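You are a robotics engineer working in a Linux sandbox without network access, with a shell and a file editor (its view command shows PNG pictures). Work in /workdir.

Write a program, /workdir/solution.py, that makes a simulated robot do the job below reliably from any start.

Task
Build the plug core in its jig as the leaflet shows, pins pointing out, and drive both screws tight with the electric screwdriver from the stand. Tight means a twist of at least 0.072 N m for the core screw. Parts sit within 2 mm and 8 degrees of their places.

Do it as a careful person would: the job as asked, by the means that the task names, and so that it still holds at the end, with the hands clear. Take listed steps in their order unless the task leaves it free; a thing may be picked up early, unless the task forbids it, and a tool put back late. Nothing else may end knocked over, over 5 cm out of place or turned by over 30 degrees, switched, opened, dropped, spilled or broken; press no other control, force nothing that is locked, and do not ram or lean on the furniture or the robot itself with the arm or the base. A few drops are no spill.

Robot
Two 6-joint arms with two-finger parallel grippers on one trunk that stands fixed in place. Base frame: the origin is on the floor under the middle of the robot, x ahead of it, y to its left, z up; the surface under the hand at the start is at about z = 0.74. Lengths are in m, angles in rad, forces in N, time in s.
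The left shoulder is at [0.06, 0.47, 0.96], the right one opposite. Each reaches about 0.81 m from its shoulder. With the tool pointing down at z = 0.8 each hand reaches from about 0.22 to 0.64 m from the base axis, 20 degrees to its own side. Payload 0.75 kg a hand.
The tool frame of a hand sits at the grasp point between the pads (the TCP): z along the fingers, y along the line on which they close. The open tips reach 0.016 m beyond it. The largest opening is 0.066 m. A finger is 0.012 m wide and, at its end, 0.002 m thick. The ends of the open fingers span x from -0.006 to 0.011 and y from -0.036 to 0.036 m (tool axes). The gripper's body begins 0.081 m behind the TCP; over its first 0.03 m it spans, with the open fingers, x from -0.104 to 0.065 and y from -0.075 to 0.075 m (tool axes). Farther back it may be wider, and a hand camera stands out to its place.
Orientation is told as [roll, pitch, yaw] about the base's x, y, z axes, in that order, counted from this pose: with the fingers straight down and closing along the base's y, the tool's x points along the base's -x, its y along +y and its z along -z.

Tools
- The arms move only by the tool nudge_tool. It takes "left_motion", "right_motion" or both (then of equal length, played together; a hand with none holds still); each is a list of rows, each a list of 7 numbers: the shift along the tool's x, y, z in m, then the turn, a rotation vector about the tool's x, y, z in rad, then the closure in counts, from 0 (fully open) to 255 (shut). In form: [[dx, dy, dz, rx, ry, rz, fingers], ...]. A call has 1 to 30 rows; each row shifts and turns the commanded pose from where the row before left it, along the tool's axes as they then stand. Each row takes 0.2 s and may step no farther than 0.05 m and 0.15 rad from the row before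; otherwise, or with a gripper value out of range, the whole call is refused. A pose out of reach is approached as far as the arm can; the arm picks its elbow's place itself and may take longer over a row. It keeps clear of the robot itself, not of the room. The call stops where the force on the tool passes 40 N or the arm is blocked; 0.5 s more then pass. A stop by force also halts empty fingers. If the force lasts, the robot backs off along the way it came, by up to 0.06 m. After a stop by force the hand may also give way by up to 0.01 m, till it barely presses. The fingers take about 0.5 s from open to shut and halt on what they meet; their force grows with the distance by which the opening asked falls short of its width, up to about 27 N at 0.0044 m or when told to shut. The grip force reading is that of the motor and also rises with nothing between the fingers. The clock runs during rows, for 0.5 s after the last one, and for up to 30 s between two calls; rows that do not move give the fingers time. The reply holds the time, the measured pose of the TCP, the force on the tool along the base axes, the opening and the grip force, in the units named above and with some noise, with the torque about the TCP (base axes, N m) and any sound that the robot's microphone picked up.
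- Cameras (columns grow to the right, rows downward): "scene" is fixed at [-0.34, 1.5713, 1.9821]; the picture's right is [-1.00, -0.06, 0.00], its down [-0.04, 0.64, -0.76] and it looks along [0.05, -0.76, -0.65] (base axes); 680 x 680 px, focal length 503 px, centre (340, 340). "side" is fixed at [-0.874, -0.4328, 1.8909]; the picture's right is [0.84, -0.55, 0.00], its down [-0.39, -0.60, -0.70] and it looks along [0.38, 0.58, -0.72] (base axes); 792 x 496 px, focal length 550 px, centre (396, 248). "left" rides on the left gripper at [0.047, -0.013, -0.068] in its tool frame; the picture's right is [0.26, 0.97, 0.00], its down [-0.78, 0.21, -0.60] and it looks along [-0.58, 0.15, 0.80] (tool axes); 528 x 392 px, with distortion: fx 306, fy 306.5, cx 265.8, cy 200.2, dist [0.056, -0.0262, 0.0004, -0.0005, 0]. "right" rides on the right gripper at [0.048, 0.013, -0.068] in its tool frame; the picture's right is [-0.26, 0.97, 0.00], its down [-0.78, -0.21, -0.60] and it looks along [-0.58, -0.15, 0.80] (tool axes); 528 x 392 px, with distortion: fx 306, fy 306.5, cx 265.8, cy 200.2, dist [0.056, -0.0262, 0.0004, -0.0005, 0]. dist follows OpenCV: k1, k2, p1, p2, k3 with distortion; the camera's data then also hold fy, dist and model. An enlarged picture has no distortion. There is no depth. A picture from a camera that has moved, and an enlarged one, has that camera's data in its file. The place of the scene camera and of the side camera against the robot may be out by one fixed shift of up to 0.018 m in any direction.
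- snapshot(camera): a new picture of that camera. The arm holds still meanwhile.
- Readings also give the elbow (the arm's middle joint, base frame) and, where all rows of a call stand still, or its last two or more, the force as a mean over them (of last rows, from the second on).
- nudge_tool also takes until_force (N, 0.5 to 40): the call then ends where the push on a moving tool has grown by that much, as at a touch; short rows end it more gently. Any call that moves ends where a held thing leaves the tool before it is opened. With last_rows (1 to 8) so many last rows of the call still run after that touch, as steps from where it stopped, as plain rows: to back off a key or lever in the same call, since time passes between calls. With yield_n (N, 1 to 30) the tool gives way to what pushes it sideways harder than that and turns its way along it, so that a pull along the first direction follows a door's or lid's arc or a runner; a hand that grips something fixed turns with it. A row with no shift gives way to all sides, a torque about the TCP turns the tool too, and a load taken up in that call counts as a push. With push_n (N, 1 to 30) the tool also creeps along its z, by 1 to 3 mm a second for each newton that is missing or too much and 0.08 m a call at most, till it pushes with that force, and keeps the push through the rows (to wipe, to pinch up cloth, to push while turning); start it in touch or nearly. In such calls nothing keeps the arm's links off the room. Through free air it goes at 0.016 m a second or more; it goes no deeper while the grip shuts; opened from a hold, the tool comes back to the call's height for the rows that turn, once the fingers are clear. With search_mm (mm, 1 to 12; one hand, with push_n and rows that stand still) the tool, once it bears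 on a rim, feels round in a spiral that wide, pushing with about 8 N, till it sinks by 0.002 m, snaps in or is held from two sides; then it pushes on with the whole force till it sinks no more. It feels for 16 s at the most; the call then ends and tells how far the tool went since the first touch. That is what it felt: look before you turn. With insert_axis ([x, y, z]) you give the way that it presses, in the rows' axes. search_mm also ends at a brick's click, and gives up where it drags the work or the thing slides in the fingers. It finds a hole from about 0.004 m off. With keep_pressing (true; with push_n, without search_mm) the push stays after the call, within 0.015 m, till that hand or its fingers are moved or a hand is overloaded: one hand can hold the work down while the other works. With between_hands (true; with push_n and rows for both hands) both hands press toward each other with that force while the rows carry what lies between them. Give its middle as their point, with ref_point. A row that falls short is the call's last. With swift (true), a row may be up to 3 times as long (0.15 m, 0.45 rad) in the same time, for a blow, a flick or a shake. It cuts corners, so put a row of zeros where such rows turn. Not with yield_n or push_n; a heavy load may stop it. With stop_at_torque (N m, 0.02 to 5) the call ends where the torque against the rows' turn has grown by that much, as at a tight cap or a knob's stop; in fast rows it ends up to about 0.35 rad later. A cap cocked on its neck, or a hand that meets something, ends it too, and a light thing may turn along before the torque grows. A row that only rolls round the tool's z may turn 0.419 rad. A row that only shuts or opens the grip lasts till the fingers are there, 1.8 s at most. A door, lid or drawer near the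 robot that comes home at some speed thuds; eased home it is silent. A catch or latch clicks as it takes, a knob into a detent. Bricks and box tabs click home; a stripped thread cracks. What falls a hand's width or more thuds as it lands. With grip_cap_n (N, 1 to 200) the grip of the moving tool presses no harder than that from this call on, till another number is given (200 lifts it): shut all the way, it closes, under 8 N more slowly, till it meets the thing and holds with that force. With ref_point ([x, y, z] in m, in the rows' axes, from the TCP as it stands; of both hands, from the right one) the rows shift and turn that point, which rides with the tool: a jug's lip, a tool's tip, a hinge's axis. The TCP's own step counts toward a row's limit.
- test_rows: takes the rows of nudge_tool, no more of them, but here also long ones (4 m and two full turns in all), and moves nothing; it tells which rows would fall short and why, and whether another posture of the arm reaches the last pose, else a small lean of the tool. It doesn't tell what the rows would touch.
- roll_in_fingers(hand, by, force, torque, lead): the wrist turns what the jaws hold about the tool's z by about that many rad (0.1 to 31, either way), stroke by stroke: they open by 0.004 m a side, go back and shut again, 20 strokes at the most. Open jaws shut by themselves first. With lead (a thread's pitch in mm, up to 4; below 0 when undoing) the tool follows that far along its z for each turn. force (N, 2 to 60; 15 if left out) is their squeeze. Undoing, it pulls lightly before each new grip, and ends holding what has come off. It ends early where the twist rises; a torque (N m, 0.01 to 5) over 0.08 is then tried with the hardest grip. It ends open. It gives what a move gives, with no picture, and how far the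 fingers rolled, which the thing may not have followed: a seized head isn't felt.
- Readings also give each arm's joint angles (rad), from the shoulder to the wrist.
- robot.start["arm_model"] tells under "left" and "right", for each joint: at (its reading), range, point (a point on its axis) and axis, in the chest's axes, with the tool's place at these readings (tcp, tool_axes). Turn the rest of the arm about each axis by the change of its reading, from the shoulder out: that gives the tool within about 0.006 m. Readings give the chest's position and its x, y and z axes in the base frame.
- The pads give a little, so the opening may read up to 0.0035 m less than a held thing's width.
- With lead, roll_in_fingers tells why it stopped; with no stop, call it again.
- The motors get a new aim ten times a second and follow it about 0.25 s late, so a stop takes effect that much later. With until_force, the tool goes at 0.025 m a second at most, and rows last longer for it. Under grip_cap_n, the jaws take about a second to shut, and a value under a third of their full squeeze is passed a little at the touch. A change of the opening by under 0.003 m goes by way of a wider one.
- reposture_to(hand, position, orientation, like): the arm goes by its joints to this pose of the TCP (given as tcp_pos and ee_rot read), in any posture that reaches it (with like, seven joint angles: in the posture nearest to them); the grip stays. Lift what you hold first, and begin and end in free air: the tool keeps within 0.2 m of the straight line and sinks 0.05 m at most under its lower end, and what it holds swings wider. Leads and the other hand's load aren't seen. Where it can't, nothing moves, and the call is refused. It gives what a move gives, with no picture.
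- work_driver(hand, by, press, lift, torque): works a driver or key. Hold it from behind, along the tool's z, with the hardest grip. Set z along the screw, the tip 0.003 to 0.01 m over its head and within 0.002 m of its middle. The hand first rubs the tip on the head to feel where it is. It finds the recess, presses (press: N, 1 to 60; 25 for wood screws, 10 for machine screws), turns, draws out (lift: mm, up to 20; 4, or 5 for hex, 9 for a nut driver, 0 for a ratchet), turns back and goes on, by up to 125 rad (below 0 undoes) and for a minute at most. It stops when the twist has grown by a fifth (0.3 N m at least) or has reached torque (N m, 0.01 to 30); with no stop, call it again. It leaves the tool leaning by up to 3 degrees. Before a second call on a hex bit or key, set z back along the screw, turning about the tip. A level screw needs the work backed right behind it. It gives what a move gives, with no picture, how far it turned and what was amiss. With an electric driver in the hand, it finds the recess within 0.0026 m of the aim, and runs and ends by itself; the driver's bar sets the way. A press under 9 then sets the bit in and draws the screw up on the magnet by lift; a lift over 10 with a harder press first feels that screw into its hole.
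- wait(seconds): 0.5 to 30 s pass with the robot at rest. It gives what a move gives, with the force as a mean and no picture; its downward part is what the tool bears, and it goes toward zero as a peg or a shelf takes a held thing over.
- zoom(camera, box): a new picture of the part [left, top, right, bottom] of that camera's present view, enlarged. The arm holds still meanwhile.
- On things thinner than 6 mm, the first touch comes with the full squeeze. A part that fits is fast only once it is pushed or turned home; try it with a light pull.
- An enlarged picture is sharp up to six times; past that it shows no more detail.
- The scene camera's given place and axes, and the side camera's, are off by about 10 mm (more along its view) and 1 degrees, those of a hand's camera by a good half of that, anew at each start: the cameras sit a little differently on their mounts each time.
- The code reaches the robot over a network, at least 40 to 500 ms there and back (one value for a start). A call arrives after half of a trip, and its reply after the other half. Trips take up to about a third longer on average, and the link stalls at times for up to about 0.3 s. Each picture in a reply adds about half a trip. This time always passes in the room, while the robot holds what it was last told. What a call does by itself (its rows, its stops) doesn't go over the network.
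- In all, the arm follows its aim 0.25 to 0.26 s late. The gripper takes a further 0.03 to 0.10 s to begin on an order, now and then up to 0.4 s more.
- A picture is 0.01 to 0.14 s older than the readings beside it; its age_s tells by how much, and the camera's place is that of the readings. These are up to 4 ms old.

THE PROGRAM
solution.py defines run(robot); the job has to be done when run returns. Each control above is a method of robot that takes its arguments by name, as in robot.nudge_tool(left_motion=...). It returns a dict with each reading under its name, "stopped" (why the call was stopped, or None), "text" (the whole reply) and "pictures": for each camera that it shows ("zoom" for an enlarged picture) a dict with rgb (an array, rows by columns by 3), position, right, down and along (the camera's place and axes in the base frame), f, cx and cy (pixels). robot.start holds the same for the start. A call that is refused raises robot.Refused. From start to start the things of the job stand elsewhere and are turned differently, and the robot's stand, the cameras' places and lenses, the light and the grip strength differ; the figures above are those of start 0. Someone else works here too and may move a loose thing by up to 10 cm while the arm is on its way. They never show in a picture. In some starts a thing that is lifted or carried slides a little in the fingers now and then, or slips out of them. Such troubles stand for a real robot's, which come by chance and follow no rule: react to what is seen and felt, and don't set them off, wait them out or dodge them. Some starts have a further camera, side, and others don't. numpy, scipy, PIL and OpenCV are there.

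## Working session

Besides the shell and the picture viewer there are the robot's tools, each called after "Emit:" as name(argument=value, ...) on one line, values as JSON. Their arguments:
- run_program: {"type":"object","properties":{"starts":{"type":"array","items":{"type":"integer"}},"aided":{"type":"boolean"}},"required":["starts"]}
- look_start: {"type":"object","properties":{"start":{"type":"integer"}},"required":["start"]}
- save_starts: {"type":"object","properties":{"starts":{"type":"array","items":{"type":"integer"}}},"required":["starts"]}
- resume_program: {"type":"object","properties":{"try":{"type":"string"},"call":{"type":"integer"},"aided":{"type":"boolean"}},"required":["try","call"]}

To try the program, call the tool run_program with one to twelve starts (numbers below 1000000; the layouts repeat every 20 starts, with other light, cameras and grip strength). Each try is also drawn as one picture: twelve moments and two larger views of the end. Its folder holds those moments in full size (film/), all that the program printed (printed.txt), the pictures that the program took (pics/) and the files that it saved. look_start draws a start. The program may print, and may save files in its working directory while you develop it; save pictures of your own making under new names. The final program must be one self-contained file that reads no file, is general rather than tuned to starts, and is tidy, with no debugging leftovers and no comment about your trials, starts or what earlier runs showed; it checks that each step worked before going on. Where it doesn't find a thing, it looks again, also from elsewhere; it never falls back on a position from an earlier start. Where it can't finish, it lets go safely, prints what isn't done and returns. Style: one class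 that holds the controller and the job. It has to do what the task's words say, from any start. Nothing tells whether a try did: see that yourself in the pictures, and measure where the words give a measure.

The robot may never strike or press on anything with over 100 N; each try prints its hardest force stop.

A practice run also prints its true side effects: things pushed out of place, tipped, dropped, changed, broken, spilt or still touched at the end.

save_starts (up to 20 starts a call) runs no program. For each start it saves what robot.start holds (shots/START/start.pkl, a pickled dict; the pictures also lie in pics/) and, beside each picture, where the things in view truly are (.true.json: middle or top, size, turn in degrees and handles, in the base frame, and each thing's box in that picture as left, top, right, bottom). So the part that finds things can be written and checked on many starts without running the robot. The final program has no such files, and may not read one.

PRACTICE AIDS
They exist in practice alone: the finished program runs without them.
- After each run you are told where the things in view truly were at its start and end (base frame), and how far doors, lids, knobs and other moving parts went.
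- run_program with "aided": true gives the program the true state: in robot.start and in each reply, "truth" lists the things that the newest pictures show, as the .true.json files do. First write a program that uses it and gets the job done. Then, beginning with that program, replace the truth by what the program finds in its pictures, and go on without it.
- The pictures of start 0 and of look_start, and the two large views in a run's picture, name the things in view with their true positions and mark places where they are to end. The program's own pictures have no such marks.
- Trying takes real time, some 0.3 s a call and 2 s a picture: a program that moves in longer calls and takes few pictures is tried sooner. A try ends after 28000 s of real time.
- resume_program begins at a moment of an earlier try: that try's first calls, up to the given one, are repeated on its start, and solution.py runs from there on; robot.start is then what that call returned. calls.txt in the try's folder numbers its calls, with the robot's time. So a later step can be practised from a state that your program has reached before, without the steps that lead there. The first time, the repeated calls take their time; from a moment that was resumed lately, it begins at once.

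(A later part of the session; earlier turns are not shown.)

```bash
cd /workdir && sed -n 331,660p src/e_job.py
```

```text
        if abs(self.bias[hand]).max() > 0.012 and hand not in self.base.values():
            self.reset_aim(hand)
        self.restart(self.slots[hand][14:], 0, ARM_DOUBT[14:])
        route = self.route_to(hand, goal)
        self.steer(hand, [*route, route[-1]])

    def park(self, hand):
        self.steer(hand, self.route_to(hand, hand_pose((0.3, SHOULDERS[hand][1] * 1.12, 1.03), 0, 0)))
        self.parked.add(hand)

    # ------------------------------------------------------------ looking

    def picture(self, hand, centre=None, radius=0.0):
        """A picture of the hand's camera, enlarged to a ball round `centre` if that is given."""
        lens = self.robot.start["pictures"][hand]
        size = full = np.array(lens["rgb"].shape[1::-1])
        corner = np.zeros(2)
        if centre is not None:
            point = apply(inverse(self.camera(hand)), centre)
            size = full * np.clip(2 * radius / max(point[2], NEAR) * lens["f"] / full[1], 1 / 6, 1)
            corner = np.clip(project(as_picture(lens), point) - size / 2, 0, full - size)
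        shot = self.robot.zoom(camera=hand, box=np.r_[corner, corner + size].astype(int).tolist())["pictures"]["zoom"]
        axes = Rotation.from_matrix(np.c_[shot["right"], shot["down"], shot["along"]]).as_matrix()
        camera = frame(axes, shot["position"])
        self.nominal_mount.setdefault(hand, inverse(forward(hand, self.joints[hand])) @ camera)
        self.joints[hand] = backward(hand, camera @ inverse(self.nominal_mount[hand]))
        return as_picture(shot)

    def scene(self, hand, doubts):
        """Bodies and groups as the camera should see them; a free-standing thing doubted carries all that stand."""
        to_camera = inverse(self.camera(hand))
        bodies = [{"name": "fingers", "model": fingers_shape(self.opening(hand)), "pose": inverse(self.mount[hand]),
                   "groups": [], "fitted": False}]
        groups, anchor = dict.fromkeys(doubts), [name for name in doubts if not self.base[name]]
        for name in self.base:
            pose, stack = to_camera @ self.pose_of(name), self.stack_under(name)
            carriers = [other for other in doubts if other in stack or other in anchor and hand not in stack]
            bodies.append({"name": name, "model": lit(SHAPES[kind_of(name)], self.pose_of(name)), "pose": pose,
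                           "groups": carriers, "fitted": name in doubts, "match": 0.0, "shown": 0.0})
            if name in doubts:
                pivot, step = pose, np.zeros(6)
                if self.socket[name] is not None:
                    step = step_between(self.socket[name], self.local[name])
                elif self.base[name] == hand:
                    pivot = facing(apply(bodies[0]["pose"], PAD), bodies[0]["pose"][:3, 1])
                elif self.base[name]:
                    pivot = facing(apply(to_camera, self.middle_of(name)))
                else:
                    pivot = pose @ inverse(self.local[name])
                groups[name] = {"pose": pivot, "spread": doubts[name], "step": step, "groups": carriers}
        return bodies, groups

    def match_needed(self, picture, bodies, number):
        """How well a body's edges must match; an empty socket has much the outline of its part, but not its colour."""
        name = bodies[number]["name"]
        if name not in POCKETS or self.base[name] not in ("holder", "shell", "cover"):
            return 0.6 if name in POCKETS else 0.55
        masks, area = colour_masks(picture), render(picture, bodies, GREEN)[2] == number
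        coloured = masks[COLOURS[kind_of(name)]]
        if self.base[name] == "holder":
            return 0.5 if np.sum((coloured | masks["grey"]) & area) > 0.08 * area.sum() else 0.87
        return 0.7 if np.sum(coloured & area) > 0.6 * area.sum() else 0.84

    def study(self, hand, picture, doubts):
        """Fits the doubted things to a picture and notes their poses; returns how well those seen match.

        If the first is a free-standing thing, it is the mark by which the arm's readings are corrected.
        """
        bodies, groups = track(picture, *self.scene(hand, doubts))
        seen = {body["name"]: body["match"] for number, body in enumerate(bodies)
                if body["fitted"] and body["shown"] > 60 and body["match"] > self.match_needed(picture, bodies, number)}
        poses = {bearer: inverse(self.camera(hand)) @ self.tool(bearer) for bearer in HANDS}
        poses.update({body["name"]: body["pose"] for body in bodies})
        for name, group in groups.items():
            base = self.base[name]
            if not base and name not in seen:
                return {}
            if not base:
                self.learn(hand, name, group["pose"], group["doubt"])
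            elif name in seen:
                self.local[name] = inverse(poses[base]) @ poses[name]
        return seen

    def find_mount(self, hand):
        """Finds how the camera sits on the hand from the outline of its fingers."""
        fits = []
        for opening in (40, OPEN):
            self.set_fingers(hand, opening)
            picture = self.picture(hand)
            pose = inverse(self.nominal_mount[hand])
            fingers = {"name": "fingers", "model": fingers_shape(self.opening(hand)), "pose": pose,
                       "groups": ["fingers"], "fitted": True}
            groups = {"fingers": {"pose": pose, "spread": spread(6, 6, 6, 0.4, 0.4, 0.4), "step": np.zeros(6)}}
            trials = [np.r_[pose[2, :3] * depth * MM, 0, 0, 0] for depth in range(-12, 13, 3)]
            step = best_shift(shrunk(picture, 3), [fingers], groups, "fingers", GREEN, 25, trials)[1]
            move_group([fingers], groups, "fingers", step)
            fits += [body for body in track(picture, [fingers], groups)[0] if body["match"] > 0.55]
        if fits:
            steps = [step_between(pose, body["pose"]) for body in fits]
            self.mount[hand] = inverse(moved(pose, np.mean(steps, 0)))
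        return bool(fits)

    def scan(self, hand):
        """Looks over the hand's whole view for those large things whose places are unknown."""
        wide = self.picture(hand)
        masks = colour_masks(wide)
        self.overviews.append((hand, self.joints[hand], wide, masks))
        for name in FIXTURES:
            if name in self.base and self.share_in_view(hand, wide, name) > 0.7:
                if not self.study(hand, wide, {name: FAR}) and name not in BOLTED:
                    self.forget(name)
        for name in (*FIXTURES, *self.large_parts, *{"driver"} & set(self.last_seen)):
            for votes, point in self.patches(hand, wide, masks, name) if name not in self.base else ():
                if self.recognise(hand, wide, votes, point, name):
                    break
        return wide, masks

    def share_in_view(self, hand, picture, name):
        bodies, _ = self.scene(hand, {})
        body = next(body for body in bodies if body["name"] == name)
        pixels = project(picture, apply(body["pose"], body["model"]["points"]))
        free = sample(render(picture, bodies[:1], GREEN)[2], pixels, cv2.INTER_NEAREST) < 0
        return np.mean(free & np.all((pixels > 0) & (pixels < picture["rgb"].shape[1::-1]), 1))

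    def votes_for(self, hand, picture, masks, name):
        """For each pixel 1 if it has the thing's colour, -1 if not, and 0 if something known may have it there."""
        colour, (bodies, _) = COLOURS[kind_of(name)], self.scene(hand, {})
        shades, _, owners = render(picture, bodies, GREEN)
        alike = [number for number, body in enumerate(bodies)
                 if body["name"] in ("fingers", "driver", "leaflet") or COLOURS[kind_of(body["name"])] == colour]
        known = np.isin(owners, alike) | (colour == "black") & (shades.max(2) < 70)
        return np.float32(np.where(masks[colour], 1, -1) * (cv2.dilate(np.uint8(known), np.ones((5, 5))) == 0))

    def patches(self, hand, picture, masks, name):
        """Patches of the thing's colour and size that nothing known explains: votes for it, and its place."""
        kind, camera, votes = kind_of(name), self.camera(hand), self.votes_for(hand, picture, masks, name)
        mark, size = (masks["red"], 0.02) if kind == "stand" else (masks[COLOURS[kind]], size_of(name))
        heights = self.obstacles(*NAMES * (name in FIXTURES))[0] + (0.108 if kind == "stand" else 0.006)
        found = []
        for middle, span in blobs(mark & (votes != 0), kind in ("shell", "cover")):
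            depths = np.arange(0.05, 0.7, MM)
            sight = apply(camera, np.outer(depths, sight_lines(picture, middle)))
            floors = height_under(heights, sight)
            hit = np.argmax(sight[:, 2] < floors)
            ratio = span * depths[hit] / picture["f"] / size
            if hit and 0.4 < ratio < 1.7 and self.on_bench(sight[hit]) and floors[hit] < heights.min() + 0.06:
                found.append((abs(np.log(ratio)), sight[hit]))
        return [(votes, point) for _, point in sorted(found, key=lambda patch: patch[0])[:3]]

    def on_bench(self, points, margin=0.0):
        """Whether points lie over this station's part of the bench, to which the jig is bolted."""
        if "jig" not in self.base:
            return np.all(abs(points[..., :2] - (0.44, 0)) < (0.28, 0.52), -1)
        return np.all(abs(apply(inverse(self.pose_of("jig")), points)[..., :2]) + margin < (0.385, 0.23), -1)

    def likely_poses(self, hand, picture, votes, spot, kind, rests, count, reach):
        """The attitudes and poses (camera frame) in which a thing near that spot fits the picture, best first."""
        options, stride = [], 6 if size_of(kind) > 0.1 else 15
        for rest in rests:
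            yaws = np.arange(0, 360 if abs(rest[2, 2]) < 0.999 else ALIKE_AFTER.get(kind, 360), stride) - 180
            poses = inverse(self.camera(hand)) @ np.array([frame(about_z(yaw * DEG), spot) @ rest for yaw in yaws])
            options += [(score, kind, rest, pose)
                        for score, pose in outline_fits(picture, votes, SHAPES[kind], poses, reach)[:count]]
        least = 0.15 if "known" in picture and size_of(kind) > 0.04 else 0.3
        return [option[1:] for option in sorted(options, key=lambda option: -option[0]) if option[0] > least]

    def best_pose(self, hand, picture, name, options, doubt):
        """Fits the options to the picture's edges and returns the best one's body, with its attitude and doubt."""
        fits = []
        for kind, rest, pose in options:
            bodies = self.scene(hand, {})[0][:1 if name in FIXTURES else None]
            bodies.append({"name": name, "kind": kind, "rest": rest, "model": lit(SHAPES[kind], rest), "pose": pose,
                           "groups": [name], "fitted": True})
            if kind == "stand":
                bodies.insert(1, dict(bodies[-1], name="driver", model=SHAPES["driver"], fitted=False))
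            pivot = frame(self.camera(hand)[:3, :3].T, pose[:3, 3])
            groups = {name: {"pose": pivot, "spread": doubt, "step": np.zeros(6)}}
            refine(shrunk(picture, 3), bodies, groups, GREEN, (8, 5, 3))
            fits.append((bodies, groups))
        fits = [track(picture, *fit) for fit in sorted(fits, key=lambda fit: -evidence(fit[0]))[:4]]
        bodies, groups = max(fits, key=lambda fit: evidence(fit[0]))
        return dict(bodies[-1], doubt=groups[name].get("doubt"))

    def recognise(self, hand, wide, votes, point, name):
        """Tries a large thing on a patch of its colour, in any attitude if it has been lost; notes it if it fits."""
        def options_in(picture, attitudes, count, reach):
            return [option for rival in (("shell", "cover") if kind in ("shell", "cover") else (kind,)) for option in
                    self.likely_poses(hand, picture, votes, spot, rival, attitudes(rival), count, reach)[:32]]

        kind, size, lost = kind_of(name), size_of(name), name in self.last_seen and name not in FIXTURES
        spot = np.r_[point[:2], TABLE if name in FIXTURES else height_under(self.obstacles()[0], point)]
        options = options_in(wide, lambda rival: resting_poses(rival)[:None if lost else 1], 8, size / 3)
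        if not options:
            return False
        close = self.picture(hand, apply(self.camera(hand) @ options[0][2], SHAPES[kind]["points"].mean(0)),
                             0.8 * size + 0.01)
        found = [self.best_pose(hand, close, name, options, spread(15, 15, 10, 3, 3, 10))]
        prop = self.prop_near(spot, size) if lost else None
        if prop and found[0]["match"] < 0.85 and name != "driver":
            votes = self.votes_for(hand, close, colour_masks(close), name)
            options = options_in(self.marked(hand, close, point), leaning_poses, 1, size / 2)
            found += [self.best_pose(hand, close, name, options, spread(5, 5, 8, 12, 12, 12))] if options else []
        body = max(found, key=lambda body: evidence([body]))
        pose, extent = self.camera(hand) @ body["pose"], size / body["pose"][2, 3] * close["f"]
        vague = body["shown"] < 1.3 * extent or lost and evidence([body]) < 0.75 * extent
        needed = 0.8 if name in BOLTED or pose[2, 2] < -0.5 and self.setbacks < 4 else 0.6
        if vague or body["kind"] != kind or body["match"] < needed:
            return False
        rest = max(resting_poses(kind), key=lambda rest: rest[2, :3] @ pose[2, :3])
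        if prop and rest[2, :3] @ pose[2, :3] < np.cos(6 * DEG):
            self.note_carried(name, prop, pose)
            return True
        self.note_standing(name, laid_flat(pose, rest, spot[2]), height_doubt=(0.3 if name in FIXTURES else 2) * MM)
        self.learn(hand, name, body["pose"] @ inverse(self.local[name]), body["doubt"])
        if name == "stand" and "driver" not in (*self.base, *self.last_seen):
            self.note_seated("driver", "stand", DRIVER_SOCKET)
        return True

    def marked(self, hand, picture, point):
        """A picture of the surroundings of a point, with its camera, the known things and where their edges run."""
        look = dict(picture, camera=self.camera(hand), bodies=self.scene(hand, {})[0])
        brush = np.ones((2 + int(MM / length(point - look["camera"][:3, 3]) * look["f"]),) * 2)
        edges = cv2.morphologyEx(render(look, look["bodies"], GREEN)[0].sum(2), cv2.MORPH_GRADIENT, brush)
        return dict(look, known=dict(look, edges=np.float32(edges > 0)))

    def close_look(self, hand, name, point, reach):
        """A close picture of where a small part may lie, and its likeliest poses there, each with its attitude."""
        kind, size = kind_of(name), size_of(name)
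        prop = self.prop_near(point, size)
        if prop:
            self.study(hand, self.picture(hand, point, 0.07), self.doubts_about(hand, prop))
        look = self.marked(hand, self.picture(hand, point, reach + size), point)
        votes = self.votes_for(hand, look, colour_masks(look), name)
        spot, options, guesses = np.r_[point[:2], height_under(self.obstacles()[0], point)], [], []
        for flat in (True, False)[:1 + bool(prop)]:
            rests = resting_poses(kind) if flat else leaning_poses(kind)
            for _, rest, pose in self.likely_poses(hand, look, votes, spot, kind, rests, 3 if flat else 1, reach)[:8]:
                options.append((rest if flat else None, look["camera"] @ pose))
        if prop == "holder":
            pockets = [self.pose_of(prop) @ at(*POCKETS[other], SLOT_FLOOR) for other in POCKETS if kind in other]
            options += [(None, pose) for pose in pockets if length(pose[:3, 3] - point) < reach + size / 2]
        for rest, pose in options:
            pose, bodies = fit_to_looks([look], SHAPES[kind], pose, LEANING if rest is None else LYING)
            guesses.append({"pose": pose, "rest": rest, "bodies": bodies})
        return look, sorted(guesses, key=worth, reverse=True)[:5]

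    def identify(self, name, look, guesses):
        """Tests guesses at a small part's pose from two more sides, and notes the best if it holds."""
        model, looks = SHAPES[kind_of(name)], [look]
        point = apply(guesses[0]["pose"], model["points"].mean(0))
        views = self.views_of(point, 0.15, (5, -10, 20), 0.7) + self.views_of(point, 0.24, (5, -10, 20, -30), 0.5)
        for hand, pose in views[:2]:
            self.travel(hand, pose)
            look, more = self.close_look(hand, name, point, 10 * MM)
            looks, guesses = looks + [look], guesses + more
        heights = self.obstacles()[0]
        for guess in guesses:
            pose, rest = fit_to_looks(looks, model, guess["pose"], LOOSE)[0], guess["rest"]
            if rest is not None:
                points = apply(pose, np.vstack([model["points"], model["centre"]]))
                floors = height_under(heights, points)
                pose = laid_flat(pose, rest, floors[abs(floors - points[:, 2].min()).argmin()])
            guess.update(pose=pose, bodies=fit_to_looks(looks, model, pose, spread(1.5, 1.5, 0.15, 1, 1, 1.8))[1])
        best = max(guesses, key=worth)
        # Corners of the pale fixtures look much like the cutout, so at first it must show in full.
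        needed = 400 if name == "cutout" and self.setbacks < 4 else 170
        if not views or evidence(best["bodies"]) < needed or np.mean([body["match"] for body in best["bodies"]]) < 0.65:
            return False
        if best["rest"] is None:
            self.note_carried(name, self.prop_near(point, 0.1), best["pose"])
        else:
            self.note_standing(name, best["pose"], 5 * MM)
        return True

    def prop_near(self, point, reach):
        """The fixture, if any, against which a thing at that point may lean."""
        gaps = [(max((abs(apply(inverse(self.pose_of(name)), point)) - SHAPES[name]["points"].max(0))[:2]), name)
                for name in FIXTURES if name in self.base]
        return min(gaps + [(reach / 2, "")])[1]

    def find_leaflet(self):
        """Finds the leaflet's easel as a long straight border between green table and white paper."""
        cell = 0.005
        ground = lattice(np.arange(0, 1.1, cell), np.arange(-0.8, 0.8, cell), [TABLE]).reshape(220, 320, 3)
        green = pale = np.zeros(ground.shape[:2], bool)
        for hand, joints, picture, masks in self.overviews:
            camera = true_pose(hand, joints, self.estimate[self.slots[hand]]) @ self.mount[hand]
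            pixels = np.float32(project(picture, apply(inverse(camera), ground)))
            green = green | (cv2.remap(np.uint8(masks["green"]), pixels, None, cv2.INTER_NEAREST) > 0)
            pale = pale | (cv2.remap(np.uint8(masks["pale"]), pixels, None, cv2.INTER_NEAREST) > 0)
        votes = np.float32(np.where(green, -1, pale))
        offsets = lattice(np.arange(-55, 56), np.arange(-55, 56), [0]).reshape(111, 111, 3) * cell
        fits = []
        for yaw in np.arange(-135, -44, 1.5) * DEG:
            along, back, _ = np.moveaxis(offsets @ about_z(yaw), -1, 0)
            stencil = np.where((abs(along) < 0.21) & (back > 0), 1, -1) * (abs(along) < 0.25) * (abs(back) < 0.03)
            scores = cv2.filter2D(votes, -1, np.float32(stencil / abs(stencil).sum())) * (ground[..., 0] < 0.75)
            scores *= abs(ground[..., 1]) < 0.45
            fits.append((scores.max(), frame(about_z(yaw), ground.reshape(-1, 3)[scores.argmax()])))
        score, pose = max(fits, key=lambda fit: fit[0])
        if score > 0.45:
            self.note_standing("leaflet", pose)
            for name in [name for name in SEATS if name in self.base]:
                along, back, _ = apply(inverse(pose), self.middle_of(name))
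                if back > 0 and abs(along) < 0.21 + back:
                    del self.base[name]

    def survey(self):
        """Looks over the bench from above with both hands."""
        for hand in HANDS:
            self.reset_aim(hand)
        for pitch, heading in ((-8, 0), (5, 20), (-15, -20)):
            for hand, side in (("right", -1), ("left", 1)):
                for y in (0.02, 0.14, 0.26)[::-side]:
                    self.travel(hand, hand_pose((0.25, side * y, 1.04), -side * (8 + heading) * DEG, pitch * DEG))
                    if hand in self.mount or self.find_mount(hand):
                        self.scan(hand)
            self.find_leaflet()
            if all(name in self.base for name in (*FIXTURES, "leaflet")):
                break
```

```bash
cd /workdir && sed -n 1,300p src/f_handle.py
```

```text
    def middle_of(self, name):
        return apply(self.pose_of(name), SHAPES[kind_of(name)]["points"].mean(0))

    def doubt_of(self, name):
        base = self.base[name]
        if base in HANDS:
            return MEASURED if name in POCKETS else HELD_DRIVER if name == "driver" else HELD
        if self.socket[name] is None:
            return LOOSE if base else CLOSE
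        if base == "holder":
            return TOTTERING if name in SCREWS else POCKETED
        return THREADED if name in SCREWS else SEATED

    def doubts_about(self, hand, name):
        """How far the thing may be off, with all that it stands in or bears, and what the hand holds."""
        bottoms = (self.stack_under(name)[0], hand)
        stacks = sorted((self.stack_under(other) for other in self.base), key=len)
        return {stack[-1]: self.doubt_of(stack[-1]) for stack in stacks if stack[0] in bottoms}

    def look_at(self, hand, name, radius=0.035):
        return self.study(hand, self.picture(hand, self.middle_of(name), radius), self.doubts_about(hand, name))

    def sees_hold(self, name, picture):
        """Finds anew how a thing sits in the fingers."""
        hand = self.base[name]
        bodies, groups = self.scene(hand, {name: PINCHED if name in POCKETS else 2 * self.doubt_of(name)})
        if name in SCREWS:
            body, seen = fit_small_hold(picture, bodies, groups, name, 0.1, (0, 3, -3, 6, -6, 10, -10))
        elif name in POCKETS:
            body, seen = fit_small_hold(picture, bodies, groups, name, 0.22, [0])
        else:
            body = fit_large_hold(picture, bodies, groups, name)
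            seen = body["match"] > (0.85 if name == "driver" else 0.6)
        if seen:
            self.local[name] = self.mount[hand] @ body["pose"]
        return seen

    def measure_hold(self, name, near):
        """Carries a part to near that pose, but with bare table behind it, and sees how it sits in the fingers."""
        hand, middle = self.base[name], apply(near, SHAPES[kind_of(name)]["points"].mean(0))
        camera = near @ inverse(self.local[name]) @ self.mount[hand]
        shifts = lattice(range(-160, 161, 20), range(-160, 161, 20), (10, 40)) * MM
        sight = middle + np.outer(np.arange(0, 0.2, 0.005), unit(middle - camera[:3, 3])) + shifts[:, None]
        heights = height_under(self.obstacles()[-1], sight)
        clutter = np.sum((heights > TABLE + MM) & (sight[..., 2] > TABLE - 0.015) & (sight[..., 2] < heights + 0.02), 1)
        poses = [shifted(near, shift) for shift in shifts]
        choice = self.easiest(name, poses, 3 * clutter + 20 * length(shifts), 0)
        self.travel(hand, (near if choice is None else poses[choice]) @ inverse(self.local[name]))
        return self.sees_hold(name, self.picture(hand, self.middle_of(name), 0.012 + size_of(name) / 2))

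    def sees_held(self, name, beside, centre, radius):
        """Measures in one picture a held thing and what is beside it; small parts are taken as last measured."""
        hand = self.base[name]
        for width in (radius, radius + 0.03):
            picture, hold = self.picture(hand, centre, width), self.local[name]
            seen = self.study(hand, picture, self.doubts_about(hand, beside))
            if name not in POCKETS and seen.get(name, 0) < (0.93 if name == "driver" else 0.65):
                self.local[name] = hold
                if not self.sees_hold(name, picture):
                    continue
                seen = self.study(hand, picture, {**self.doubts_about(hand, beside), name: MEASURED})
            if seen and (name == "cover" or seen.get(beside, 0) > (0.68 if name == "driver" else 0)):
                return True
        return False

    def views_of(self, point, distance, pitches=(-15, 0, -30, -45), apart=0.45):
        """Hands and poses from which a camera sees the point, the easiest first, each from another side."""
        maps, views = self.obstacles(), []
        for hand in self.mount:
            bearing = np.arctan2(*(point - SHOULDERS[hand])[1::-1])
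            spot = apply(self.mount[hand], unit(np.array([0, -0.2, 1])) * distance)
            angles = lattice(np.arange(-150, 151, 30), pitches, [0])[:, :2]
            poses = np.array([hand_pose(point, bearing + side * DEG, pitch * DEG) @ frame(None, TIP - spot)
                              for side, pitch in angles])
            sight = np.linspace(self.mount[hand][:3, 3], spot, 20)
            costs = strain(self.joints_for(hand, poses)) + np.sum(((angles - (0, pitches[0])) / (120, 40)) ** 2, 1)
            costs += 3 * (headroom(maps[1], poses, sight) < -0.025) + self.variety(len(costs))
            costs[self.clearance(hand, poses, OPEN, maps[1:]) < 0.012] = np.inf
            views += [(cost, hand, pose) for cost, pose in zip(costs, poses) if np.isfinite(cost)]
        chosen = []
        for _, hand, pose in sorted(views, key=lambda view: view[0]):
            if all(length((pose @ self.mount[hand] - other @ self.mount[by])[:3, 3]) > apart * distance
                   for by, other in chosen):
                chosen.append((hand, pose))
        return chosen

    def find(self, name):
        """Looks for a thing all over the bench, beginning where it was last seen."""
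        if name in self.base:
            return
        for other in ("shell", "cover"):
            if name in ("shell", "cover", "tray") and self.base.get(other, True) is None:
                self.forget(other)
        near = self.last_seen.setdefault(name, self.middle_of("holder") if name in POCKETS else np.r_[0.4, 0, TABLE])
        spots = lattice((0.26, 0.41, 0.56, 0.68), np.arange(-0.375, 0.4, 0.15), [TABLE])
        spots = sorted(spots[self.on_bench(spots, -0.03)], key=lambda spot: length(spot - near))
        rounds = [(np.r_[near[:2], TABLE], 3, [])] + [(spot, 1, []) for spot in spots]
        tiles = lattice(np.linspace(-0.85, 0.85, 5), (-0.7, 0, 0.7), [1])
        rounds[4:4] = [(self.middle_of(prop), 3, apply(self.pose_of(prop), tiles * SHAPES[prop]["points"].max(0)))
                       for prop in ("jig", "holder") if self.done and prop in self.base]
        for point, count, also in rounds:
            for hand, pose in (self.views_of(point, 0.22) or self.views_of(point, 0.36, (0, 15, -15)))[:count]:
                self.travel(hand, pose)
                wide, masks = self.scan(hand)
                if name in POCKETS:
                    self.search(hand, name, [*(patch[1] for patch in self.patches(hand, wide, masks, name)), *also])
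                if name in self.base:
                    return
        self.setbacks += 3
        raise InterruptedError(f"the {name} is nowhere to be seen")

    def search(self, hand, name, points):
        """Looks closely at places where a small part may lie, and follows up the most promising."""
        leads = [self.close_look(hand, name, point, 18 * MM) for point in points]
        leads = [lead for lead in leads if lead[1] and lead[1][0]["bodies"][0]["match"] > 0.7]
        for lead in sorted(leads, key=lambda lead: -worth(lead[1][0]))[:2]:
            if self.identify(name, *lead):
                break

    def look_into_holder(self):
        """Notes which of the small parts are in the holder's pockets."""
        self.find("holder")
        for hand, pose in self.views_of(self.middle_of("holder"), 0.19)[:3]:
            wanted = [name for name in POCKETS if name not in (*self.base, *self.last_seen)]
            if not wanted:
                break
            self.travel(hand, pose)
            picture = self.picture(hand, self.middle_of("holder"), 0.08)
            if not self.study(hand, picture, {"holder": FAR}):
                self.forget("holder")
                raise InterruptedError("the holder is not where it was")
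            for name in wanted:
                self.note_seated(name, "holder", at(*POCKETS[name], SLOT_FLOOR))
            seen = self.study(hand, picture, self.doubts_about(hand, "holder"))
            for name in set(wanted) - set(seen):
                del self.base[name]

    def locate(self, name):
        """Makes sure that the places of a part and of the fixtures round it are known."""
        for other in FIXTURES:
            self.find(other)
        if name in POCKETS and name not in (*self.base, *self.last_seen):
            self.look_into_holder()
        self.find(name)

    # ------------------------------------------------------------ planning

    def variety(self, count):
        """Costs drawn by chance, so that what has gone wrong is tried in another way."""
        return max(self.setbacks - 1, 0) * self.chance.random(count)

    def goals_of(self, name):
        """The poses to which a thing must be brought: far enough into its seat to be let go, or onto the core."""
        if name == "driver":
            return [frame(about_z(angle * DEG), self.over_seat("core", 33)[:3, 3]) for angle in range(0, 360, 10)]
        base, seat = SEATS[name]
        seat = raised(self.pose_of(base) @ seat, (SEAT_DEPTHS[kind_of(name)] - GUIDED) * MM)
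        return [seat @ symmetry for symmetry in symmetries(kind_of(name))]

    def over_stand(self, level):
        """The driver's poses with its bit at a level (mm) over the stand's hole, turned each way."""
        return [self.pose_of("stand") @ frame(about_z(angle * DEG), (STAND_TOP + level) * MM * UP)
                for angle in DRIVER_TURNS]

    def reach_costs(self, hand, tools, widths, maps, slack=0.0):
        """The cost of each pose of the tool round a thing of that width; tight room for the fingers costs extra."""
        costs = np.where(tools[:, 2, 2] < np.where(tools[:, 2, 3] > TABLE + 0.08, 0.2, -0.5), 0.0, np.inf)
        for height in (0, HOVER):
            rows = np.isfinite(costs)
            if rows.any():
                costs[rows] += strain(self.joints_for(hand, frame(None, height * UP) @ tools[rows]), 10 * slack)
        for width in np.unique(widths):
            for gap, heights, penalty in ((1, maps, np.inf), (5, maps, np.inf), (5, maps[:2] + maps[3:], 2),
                                          (10, maps, 1.3), (16, maps, 0.7)):
                rows = (widths == width) & np.isfinite(costs)
                if rows.any():
                    spare = self.clearance(hand, tools[rows], width + gap, heights)
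                    costs[rows] += np.where(spare > -slack, 0, penalty)
        return costs

    def grip_costs(self, table, pose, maps, skew=0):
        """The cost of every grip of the table, for each hand in turn, on a thing at that pose."""
        tools = pose @ table["pose"] @ skewed(skew)
        return np.concatenate([table["cost"] / 2 + self.reach_costs(hand, tools, table["width"], maps)
                               for hand in self.mount])

    def free_spots(self, name):
        """Points on the table with the most room round them, near where both arms reach."""
        room = cv2.distanceTransform(np.uint8(self.obstacles(name)[0] < TABLE + MM), cv2.DIST_L2, 3) * MM
        spots = lattice(np.arange(0.24, 0.6, 0.01), np.arange(-0.36, 0.36, 0.01), [TABLE])
        spots = spots[self.on_bench(spots, 0.04 + size_of(name) / 2)]
        wanted = size_of(name) / 2 + 0.04
        scores = np.minimum(height_under(room, spots), wanted) - 0.1 * length(spots[:, :2] - (0.36, 0))
        chosen = []
        for _ in range(4):
            chosen.append(spots[scores.argmax()])
            scores[length(spots - chosen[-1]) < 0.07] = -np.inf
        return chosen

    def stopovers(self, name, rests):
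        """Poses on the table in those attitudes; what it costs to go on from each of them, and with each grip."""
        maps, table = self.obstacles(name), GRIPS[kind_of(name)]
        stops = [frame(about_z(yaw * DEG), spot) @ rest
                 for rest, spot, yaw in itertools.product(rests, self.free_spots(name), range(0, 360, 30))]
        stops = [stop @ twin for stop in stops for twin in symmetries(kind_of(name))[::6 if name in SCREWS else 1]]
        there = np.array([self.grip_costs(table, stop, maps) for stop in stops])
        with_grip = np.min([self.grip_costs(table, goal, maps) for goal in self.goals_of(name)], 0)
        for _ in range(3):
            from_stop = np.min(there + with_grip, 1)
            with_grip = np.minimum(with_grip, DETOUR + np.min(there + from_stop[:, None], 0))
        return stops, from_stop, with_grip

    def plan_grip(self, name):
        """Hand, grip, width and skew by which a thing gets to its goal, if need be by way of the table."""
        def joints(pose):
            return np.vstack([self.joints_for(hand, pose @ table["pose"]) for hand in self.mount])

        maps, table, pose = self.obstacles(name), GRIPS[kind_of(name)], self.pose_of(name)
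        placing = np.min([self.grip_costs(table, goal, maps) + wrist_turn(name, joints(pose), joints(goal))
                          for goal in self.goals_of(name)], 0)
        if name == "driver":
            placing = np.minimum(placing, 30) * self.driver_is_away() + np.min(
                [self.grip_costs(table, goal, maps) for goal in self.over_stand(0)] + abs(DRIVER_TURNS)[:, None] / 5, 0)
        for leeway, skew in LEEWAYS:
            taking = self.grip_costs(table, raised(pose, leeway * MM), maps, skew)
            costs = taking + placing
            if costs.min() > DETOUR + 4 and np.isfinite(taking.min()) and name != "driver":
                costs = taking + self.stopovers(name, resting_poses(kind_of(name)))[2]
            if np.isfinite(costs.min()):
                return *self.cheapest(table, costs), skew
        return self.plan_makeshift(name)

    def plan_makeshift(self, name):
        """Hand, grip, width and skew by which a thing that allows no proper grip can at least be lifted."""
        pose, maps = self.pose_of(name), self.obstacles(name)[:2] + self.obstacles()[2:]
        table = makeshift_grips(kind_of(name), pose)
        for leeway, skew in LEEWAYS:
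            costs = self.grip_costs(table, raised(pose, leeway * MM), maps, skew)
            if np.isfinite(costs.min()):
                return *self.cheapest(table, costs), skew
        self.forget(name)
        raise InterruptedError(f"no hand can get at the {name}")

    def cheapest(self, table, costs):
        hand, grip = divmod(np.argmin(costs + self.variety(len(costs))), len(table["cost"]))
        return list(self.mount)[hand], table["pose"][grip], table["width"][grip]

    def easiest(self, name, goals, costs=0.0, slack=3 * MM):
        """The number of the pose to which the held thing is brought most easily; None if it gets to none."""
        hand = self.base[name]
        tools = np.array(goals) @ inverse(self.local[name])
        costs = (costs + self.reach_costs(hand, tools, np.full(len(tools), self.opening(hand)), self.obstacles(), slack)
                 + wrist_turn(name, self.joints[hand], self.joints_for(hand, tools)))
        return costs.argmin() if np.isfinite(costs.min()) else None

    # ------------------------------------------------------------ handling the parts

    def open_round(self, hand, name, pose, width, gaps):
        """Opens the fingers round a part by the widest of the gaps for which there is room at that pose."""
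        maps = self.obstacles(name)
        roomy = [gap for gap in gaps if self.clearance(hand, pose[None], width + gap + 1, maps)[0] > -2.5 * MM]
        self.set_fingers(hand, width + max(roomy, default=gaps[0]))

    def pinch(self, hand, name, grip, width):
        """Shuts the fingers on a thing, which their pads centre and set square."""
        self.set_fingers(hand, 0)
        if self.opening(hand) > width + 1.5:
            self.set_fingers(hand, self.opening(hand) + 4)
            self.approach(hand, raised(self.tool(hand), 3 * MM), tolerance=1 * MM, tries=3)
            self.set_fingers(hand, 0)
        if not -min(2.5, width / 2) < self.opening(hand) - width < 1.5:
            self.set_fingers(hand, max(self.opening(hand), width) + 6)
            if self.setbacks and name in SEATS and self.base[name] not in HANDS:
                self.forget(name)
            raise InterruptedError(f"the fingers missed the {name}")
        off = step_between(self.pose_of(name) @ grip, self.tool(hand)) * (1, 0, 1, 0, 1, 0)
        self.note_carried(name, hand, self.tool(hand) @ inverse(moved(grip, off)))

    def rise(self, hand, gently, height):
        tool = self.tool(hand)
        self.approach(hand, raised(tool, gently), tolerance=2 * MM, stride=4 * MM, tries=1)
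        self.approach(hand, raised(tool, height), tolerance=4 * MM, stride=HOVER, tries=1)

    def draw_out(self, hand, point=TIP):
        """Lifts the hand with a shake and no sideways load, for what it holds would else drag the work along."""
        self.relax(hand)
        tool = self.tool(hand)
        self.stir(hand, [raised(tool, height * MM) for height in range(11)], [0.8 * MM] * 10 + [0], point)
        self.steer(hand, [self.joints_for(hand, raised(tool, 30 * MM))], False)

    def confirm(self, hand, name, radius):
        """Looks at a thing that is to be taken, and forgets its place if it is not there."""
        for width in (radius, 2 * radius):
            seen = self.look_at(hand, name, width)
            if name in seen:
                return
        self.forget(next(other for other in self.stack_under(name) if other not in (*seen, *BOLTED, *self.done)))
        raise InterruptedError(f"the {name} is not where it was")
```

```bash
cd /workdir && ls runs/055_start1013/pics | wc -l; ls runs/055_start1013/pics | head -20; head -70 runs/055_start1013/calls.txt | cut -c1-160; cat dev/harness.py dev/full.py; cat dev/ov.py
```

```text
1206
000_left.json
000_left.png
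000_right.json
000_right.png
000_scene.json
000_scene.png
000_side.json
000_side.png
009_zoom.json
009_zoom.png
011_zoom.json
011_zoom.png
012_zoom.json
012_zoom.png
013_zoom.json
013_zoom.png
015_zoom.json
015_zoom.png
016_zoom.json
016_zoom.png
1 0.9 s reposture_to
2 2.0 s reposture_to
3 9.0 s nudge_tool
4 10.7 s nudge_tool
5 16.1 s nudge_tool
6 17.4 s nudge_tool
7 17.8 s zoom
8 19.8 s nudge_tool
9 20.1 s zoom
10 20.7 s zoom
11 21.4 s zoom
12 22.3 s zoom
13 23.3 s zoom
14 24.3 s zoom
15 25.7 s zoom
16 27.3 s zoom
17 28.7 s zoom
18 33.6 s nudge_tool
19 34.0 s zoom
20 35.1 s zoom
21 36.5 s zoom
22 38.0 s zoom
23 39.5 s zoom
24 40.9 s zoom
25 45.1 s nudge_tool
26 45.4 s zoom
27 46.4 s zoom
28 48.5 s zoom
29 55.4 s nudge_tool
30 61.2 s nudge_tool
31 62.4 s nudge_tool
32 62.8 s zoom
33 64.3 s nudge_tool
34 64.7 s zoom
35 65.2 s zoom
36 66.0 s zoom
37 67.0 s zoom
38 68.6 s zoom
39 70.0 s zoom
40 71.7 s zoom
41 75.8 s nudge_tool
42 76.1 s zoom
43 80.5 s nudge_tool
44 81.0 s zoom
45 88.8 s nudge_tool
46 91.2 s nudge_tool
47 98.3 s nudge_tool
48 99.7 s nudge_tool
49 100.0 s zoom
50 108.2 s nudge_tool
51 108.5 s zoom
52 115.6 s nudge_tool
53 116.0 s zoom
54 124.5 s nudge_tool
55 128.0 s nudge_tool
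56 128.4 s zoom
57 129.2 s zoom
58 129.8 s zoom
59 134.8 s zoom
60 135.5 s zoom
61 143.3 s nudge_tool
62 143.7 s zoom
63 144.3 s zoom
64 153.3 s nudge_tool
65 153.7 s zoom
66 154.3 s zoom
67 169.4 s nudge_tool
68 169.8 s zoom
69 178.2 s nudge_tool
70 179.2 s nudge_tool
# ---- development harness (not part of the final program)
import pickle, time, os, traceback, warnings
warnings.filterwarnings("ignore",message="Gimbal")
np.set_printoptions(precision=2,suppress=True,linewidth=200)
LOG=[None]; LAST=[None]; NCALL=[0]; JOB=[None]
def log(*a):
    if LOG[0] is None: LOG[0]=open('log.txt','w')
    print(f'[{NCALL[0]}]',*a,file=LOG[0],flush=True)
def ps(T): return '(%.1f %.1f %.1f | %.1f %.1f %.1f)'%(*(T[:3,3]*1000),*Rotation.from_matrix(T[:3,:3]).as_euler('xyz',degrees=True))
def ss(v): return '(%.1f %.1f %.1f | %.1f %.1f %.1f)'%tuple(v/spread(1,1,1,1,1,1))
class Counted:
    def __init__(s,r): s.r=r; s.start=r.start; s.Refused=r.Refused; s.moves=[]
    def __getattr__(s,n):
        def f(**k):
            out=getattr(s.r,n)(**k); NCALL[0]+=1
            if out.get('stopped'): log('STOPPED',out['stopped'])
            t=out['text']
            if 'out of reach' in t: i=t.find('out of reach'); log('SHORT',t[i+40:i+240].split('\n')[0])
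            for key in ('heard','sound','microphone'):
                if key in t.lower(): i=t.lower().find(key); log('SOUND',t[max(0,i-30):i+120].replace('\n',' ')); break
            if out.get('truth'):
                for q in out['truth']: TRUTH[q['name']]=q
                TRUTH['all']=out['truth']
            return out
        return f
TRUTH={}; T0=time.time()
_track=track
def track(picture,bodies,groups):
    out=_track(picture,bodies,groups); TRACKS.append((picture,bodies,groups,out)); return out
TRACKS=[]; GUESS=[]; _worth=worth
def worth(g): GUESS.append(g); return _worth(g)
def dump(tag):
    if not TRACKS: return ''
    picture,bodies,groups,out=max(TRACKS,key=lambda t:evidence(t[3][0])); TRACKS.clear()
    key=lambda m: next((k for k,v in SHAPES.items() if v['points'] is m['points']),None) or float(np.min(abs(m['points'][:,1]))*2000-.4)
    strip=lambda B:[{**{k:v for k,v in b.items() if k!='edges'},'model':key(b['model'])} for b in B]
    with open('fits.pkl','ab') as f: pickle.dump(dict(n=NCALL[0],tag=tag,png=cv2.imencode('.jpg',picture['rgb'].astype('u1'),[1,97,cv2.IMWRITE_JPEG_SAMPLING_FACTOR,cv2.IMWRITE_JPEG_SAMPLING_FACTOR_444])[1],f=picture['f'],centre=picture['centre'],bodies=strip(bodies),groups=groups,out=strip(out[0])),f)
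    return ' '.join('%s %.2f/%d %s'%(b['name'],b['match'],b['shown'],ss(out[1][b['name']]['step'])) for b in out[0] if b['fitted'] and b['shown']>0)
class Dev(PlugCoreJob):
    def study(s,hand,picture,doubts,*a,**k):
        TRACKS.clear(); r=super().study(hand,picture,doubts,*a,**k); log('  study',hand[0],dump('study')); return r
    def recognise(s,hand,wide,votes,point,name):
        TRACKS.clear(); t=time.process_time(); r=super().recognise(hand,wide,votes,point,name); log('  recognise',hand[0],name,point[:2]*1000,r,dump('recognise'),'%.1fs'%(time.process_time()-t)); return r
    def close_look(s,hand,name,point,reach):
        t=time.process_time(); look,g=super().close_look(hand,name,point,reach); TRACKS.clear()
        log('  close',hand[0],name,point*1000,[('F' if q['rest'] is not None else 'L')+'%.2f/%d'%(q['bodies'][0]['match'],q['bodies'][0]['shown']) for q in g[:3]],'%.1fs'%(time.process_time()-t))
        B=look['bodies']+(g[0]['bodies'] if g else []); TRACKS.append((look,B,{},(B,{'sought':{'step':np.zeros(6)}}))); dump('close'); s.checkpoint('close',name=name,point=point,hand=hand,reach=reach); return look,g
    def identify(s,name,look,guesses):
        t=time.process_time(); GUESS.clear(); r=super().identify(name,look,guesses); TRACKS.clear()
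        G=sorted({id(g):g for g in GUESS if len(g['bodies'])>1}.values(),key=_worth,reverse=True); mid=SHAPES[kind_of(name)]['points']; mid=(mid.max(0)+mid.min(0))/2
        log(' IDENT',name,r,'%.0fs'%(time.process_time()-t),*['%s%d %s %s t%.0f;'%('F' if g['rest'] is not None else 'L',_worth(g),np.array([b['match'] for b in g['bodies']]),(apply(g['pose'],mid)*1000).round(),np.arccos(np.clip(g['pose'][2,2],-1,1))/DEG) for g in G[:2]],
            'TRUE',[(*[round(v*1000) for v in q['centre']],q.get('tilt')) for q in TRUTH.get('all',[]) if q['name'].endswith(kind_of(name))]); return r
    def find_mount(s,hand):
        TRACKS.clear(); r=super().find_mount(hand); log('mount',hand,[('%.2f'%t[3][0][0]['match'],ss(t[3][1]['fingers']['step'])) for t in TRACKS]); dump('mount'); return r
    def send(s,hand,aims,**k):
        r=super().send(hand,aims,**k)
        with open('moves.pkl','ab') as f: pickle.dump(dict(n=NCALL[0],hand=hand,rows=len(aims),aim=s.aim[hand],u=s.joints[hand],tool=s.tool(hand),bias=s.bias[hand],F=s.reading[hand+'_contact_force'],M=s.reading[hand+'_ft_torque'],w=s.opening(hand),t=s.reading['time_s'],held=[n for n,b in s.base.items() if b==hand]),f)
        return r
    def approach(s,hand,goal,point=TIP,*a,**k):
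        n=NCALL[0]; r=super().approach(hand,goal,point,*a,**k); log('  approach',NCALL[0]-n,ss(gap_between(s.tool(hand),goal,point))); return r
    def reset_aim(s,hand):
        b,t=s.bias[hand],s.tool(hand); super().reset_aim(hand); log(' RESET',hand,b*1000,ss(gap_between(t,s.tool(hand),TIP)))
    def travel(s,hand,goal):
        r=super().travel(hand,goal); log(' travel',hand[0],s.joints[hand],ss(gap_between(s.tool(hand),goal,TIP))); return r
    def where(s,hand):
        n=next((n for n,b in s.base.items() if b==hand and n in SEATS and SEATS[n][0] in s.base),None)
        return ss(step_between(s.over_seat(n,0),s.pose_of(n))) if n else ''
    def stir(s,hand,poses,radii,point=TIP):
        super().stir(hand,poses,radii,point); log('    stir',s.where(hand),s.force(hand),'%.1f'%s.load[hand])
    def lower(s,hand,goal,point=TIP,*a,**k):
        n=NCALL[0]; r=super().lower(hand,goal,point,*a,**k); log('  lower',NCALL[0]-n,ss(gap_between(s.tool(hand),goal,point)),s.force(hand),s.where(hand)); return r
    def slide_holder(s,d):
        log('SLIDE',d,ps(s.pose_of('holder'))); return super().slide_holder(d)
    def plan_makeshift(s,name):
        log('MAKESHIFT',name); return super().plan_makeshift(name)
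    def turn_over(s,name):
        log('TURN OVER',name); return super().turn_over(name)
    def plan_grip(s,name):
        t=time.process_time(); r=super().plan_grip(name); log('PLAN',name,r[0],'lean %.0f'%(np.arcsin((s.pose_of(name)@r[1])[2,0])/DEG),r[2:],'at',ps(s.pose_of(name)),s.base[name],'%.1fs'%(time.process_time()-t)); return r
    def put_down(s,name,hand):
        log('PUT DOWN',name); super().put_down(name,hand); log(' put at',s.last_seen[name]*1000)
    def feel_in(s,name,hand,dip):
        log(' FEEL',name,dip); return super().feel_in(name,hand,dip)
    def sees_held(s,name,*a):
        r=super().sees_held(name,*a); log('  held',r,s.where(s.base[name])); return r
    def sees_hold(s,name,picture):
        hand=s.base[name]; B,G=s.scene(hand,{name:HELD}); tl=lambda: np.arccos(np.clip(s.pose_of(name)[2,2],-1,1))/DEG; t0=tl()
        r=super().sees_hold(name,picture); TRACKS.clear(); TRACKS.append((picture,B,G,s.scene(hand,{name:HELD}))); dump('hold')
        q=min([q for q in TRUTH.get('all',[]) if q['name'].endswith(kind_of(name))],key=lambda q:length(np.array(q['centre'])-s.middle_of(name)),default={})
        log('  HOLD',name,r,ss(step_between(G[name]['pose'],inverse(s.mount[hand])@s.local[name]@inverse([b for b in B if b['name']==name][0]['pose'])@G[name]['pose'])),'tilt %.0f>%.0f true %s'%(t0,tl(),q.get('tilt',0 if q else None))); return r
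    def pinch(s,hand,name,grip,width):
        try: super().pinch(hand,name,grip,width)
        finally: log('  pinch',name,width,'%.1f'%s.opening(hand))
    def sits_right(s,hand,name):
        r=super().sits_right(hand,name); log(' SITS',name,r); return r
    def probe(s,tag):
        hand=s.base['driver']; p=s.picture(hand,apply(s.pose_of('driver'),(0,0,.003)),.012)
        B,G=s.scene(hand,{'driver':HELD}); TRACKS.clear(); TRACKS.append((p,B,G,(B,G))); dump(tag)
        log('S',tag,min(((s.pose_of('driver')[:3,3]-s.head_of(n))*1000 for n in SCREWS),key=length),s.reading[hand+'_contact_force'],[(q.get('pivot') or q['centre'],q.get('tilt'),q.get('yaw',q.get('now'))) for q in TRUTH.get('all',[]) if q['name'].endswith(('screw','shaft','driver'))])
    def sees_bit_in(s,name):
        r=super().sees_bit_in(name); s.probe('check'); return r
    def press(s,hand,joints,force,rows=1):
        super().press(hand,joints,force,rows)
        if force>0: log('FELT %.1f'%force,s.force(hand),min((s.off_screw(n) for n in SCREWS),key=length))
    def persist(s,step,*a):
        def wrapped_step(*a):
            try: return step(*a)
            except InterruptedError as e: log('MISHAP',e); s.checkpoint('mishap'); raise
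            except (ValueError,cv2.error) as e: log('MISHAP',traceback.format_exc()); s.checkpoint('mishap'); raise
        log('STEP',step.__name__,*a); r=super().persist(wrapped_step,*a); s.checkpoint(step.__name__); return r
    def checkpoint(s,tag,**extra):
        if tag in('fit','mishap','failed'): log('TRUTH',[(q['name'][-7:],*[round(v*1000) for v in q['centre']],q.get('yaw'),q.get('tilt')) for q in TRUTH.get('all',[]) if abs(q['centre'][1])<.46 and not q['name'].endswith(('leaflet','shaft',': o'))])
        log('CHECKPOINT',tag,'t=%.0f'%s.reading['time_s']); d={k:v for k,v in s.__dict__.items() if k not in('robot','overviews')}; d['reading']={k:v for k,v in s.reading.items() if k!='pictures'}
        d['lens']={h:dict(s.robot.start['pictures'][h],rgb=np.zeros((392,528,0))) for h in HANDS}
        d['extra']=extra; d['truth']=TRUTH.get('all'); pickle.dump(d,open(f'state{NCALL[0]}.pkl','wb'))
    @classmethod
    def resume(cls,robot,run,n):
        s=cls.__new__(cls); d=pickle.load(open(f'/workdir/runs/{run}/state{n}.pkl','rb')); s.robot=Counted(robot); s.robot.start=dict(robot.start,pictures=d.pop('lens')); s.__dict__.update(d); s.overviews=[]; NCALL[0]=n; s.done={k for k in SEATS if s.base.get(k)==SEATS[k][0]}; s.loose=list(SCREWS); s.large_parts=d.get('large_parts',('shell','cover'))
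        if 'core' not in s.slots: s.slots['core']=len(s.estimate)+np.arange(4); s.estimate=np.pad(s.estimate,(0,4)); s.covariance=np.pad(s.covariance,(0,4))
        return s
    @classmethod
    def auto(cls,robot):
        import glob
        for f in sorted(glob.glob('/workdir/runs/0[3-9]*/calls.txt'),reverse=True):
            d=os.path.dirname(f)
            for l in open(f):
                w=l.split()
                if len(w)>2 and w[0].isdigit() and abs(float(w[1])-robot.start['time_s'])<.11 and os.path.exists(f'{d}/state{w[0]}.pkl'):
                    if np.allclose(pickle.load(open(f'{d}/state{w[0]}.pkl','rb'))['reading']['right_tcp_pos'],robot.start['right_tcp_pos'],atol=.002): return cls.resume(robot,os.path.basename(d),int(w[0]))
    limit=2700
    def route_to(s,*a):
        if time.time()-T0>s.limit: raise RuntimeError('dev time limit')
        return super().route_to(*a)
    def work(s):
        try: super().work(); log('FINISHED')
        except Exception: log('FAILED',traceback.format_exc()); print(traceback.format_exc()[-100:]); s.checkpoint('failed')
        s.report()
    def report(s):
        for n in s.base: log('MAP',n,s.base[n],ps(s.pose_of(n)))
        for h in HANDS: log('ERR',h,s.estimate[s.slots[h]][:8]/DEG,ss(s.estimate[s.slots[h]][8:14]),'bias',s.bias[h]*1000)
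def run(robot):
    Dev(Counted(robot)).run()
# overlay viewer: python dev/ov.py RUN [call numbers...]
import sys; sys.path[:0]=['/workdir','/workdir/dev']
from util import *
import solution as S
def fits(d):
    out=[]
    with open(d+'/fits.pkl','rb') as f:
        while True:
            try: out.append(pickle.load(f))
            except EOFError: return out
def unstrip(B): return [dict(b,model=S.SHAPES[b['model']] if isinstance(b['model'],str) else S.fingers_shape(b['model'])) for b in B]
def pic(e): return dict(rgb=cv2.imdecode(e['png'],1).astype('f'),f=e['f'],centre=e['centre'])
def draw(p,B,label='',z=1):
    im=cv2.resize(p['rgb'].astype('u1'),None,fx=z,fy=z,interpolation=cv2.INTER_CUBIC); dr=S.render(p,B,S.GREEN)
    for b in B:
        ed=S.visible_edges(p,b,dr,5.0)
        for q,t in zip(ed['pixel'],ed['trust']):
            x,y=np.rint((q+.5)*z-.5).astype(int); im[y:y+1+(z>1),x:x+1+(z>1)]=(255,0,255) if b.get('fitted') else (0,255,255)
    cv2.putText(im,label,(4,14),0,0.45,(255,255,0)); return im
def rd(r): return glob.glob(f'/workdir/runs/{int(r.split("_")[0]):03d}_start{r.split("_")[1] if "_" in r else "*"}')[0]
if __name__=='__main__':
    F=fits(rd(sys.argv[1])); ns=[int(a) for a in sys.argv[2:]]
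    T=[draw(pic(e),unstrip(e['out']),f"{e['n']} "+' '.join('%s %.2f'%(b['name'][-6:],b['match']) for b in e['out'] if b['fitted'] and b['shown']>0),2 if len(ns)<3 else 1) for e in F if e['n'] in ns]
    save(T,min(3,len(T)) if len(T)!=4 else 2)
```

```bash
cd /workdir && cat > /tmp/m.py <<'E'
import sys,cv2,glob,numpy as np
d=sys.argv[1]; a,b=int(sys.argv[2]),int(sys.argv[3]); w=int(sys.argv[4]) if len(sys.argv)>4 else 264; cols=int(sys.argv[5]) if len(sys.argv)>5 else 6
F=sorted(glob.glob(f'runs/{d}/pics/*_zoom.png'),key=lambda f:int(f.split('/')[-1].split('_')[0]))
F=[f for f in F if a<=int(f.split('/')[-1].split('_')[0])<=b]
T=[]
for f in F:
    im=cv2.resize(cv2.imread(f),(w,w*392//528),interpolation=cv2.INTER_AREA); cv2.putText(im,f.split('/')[-1][:-9],(4,14),0,.5,(0,255,255)); T.append(im)
while len(T)%cols: T.append(T[0]*0)
cv2.imwrite('v/m.png',np.vstack([np.hstack(T[i:i+cols]) for i in range(0,len(T),cols)]))
E
python /tmp/m.py 055_start1013 0 100
```

```text
(no output)
```

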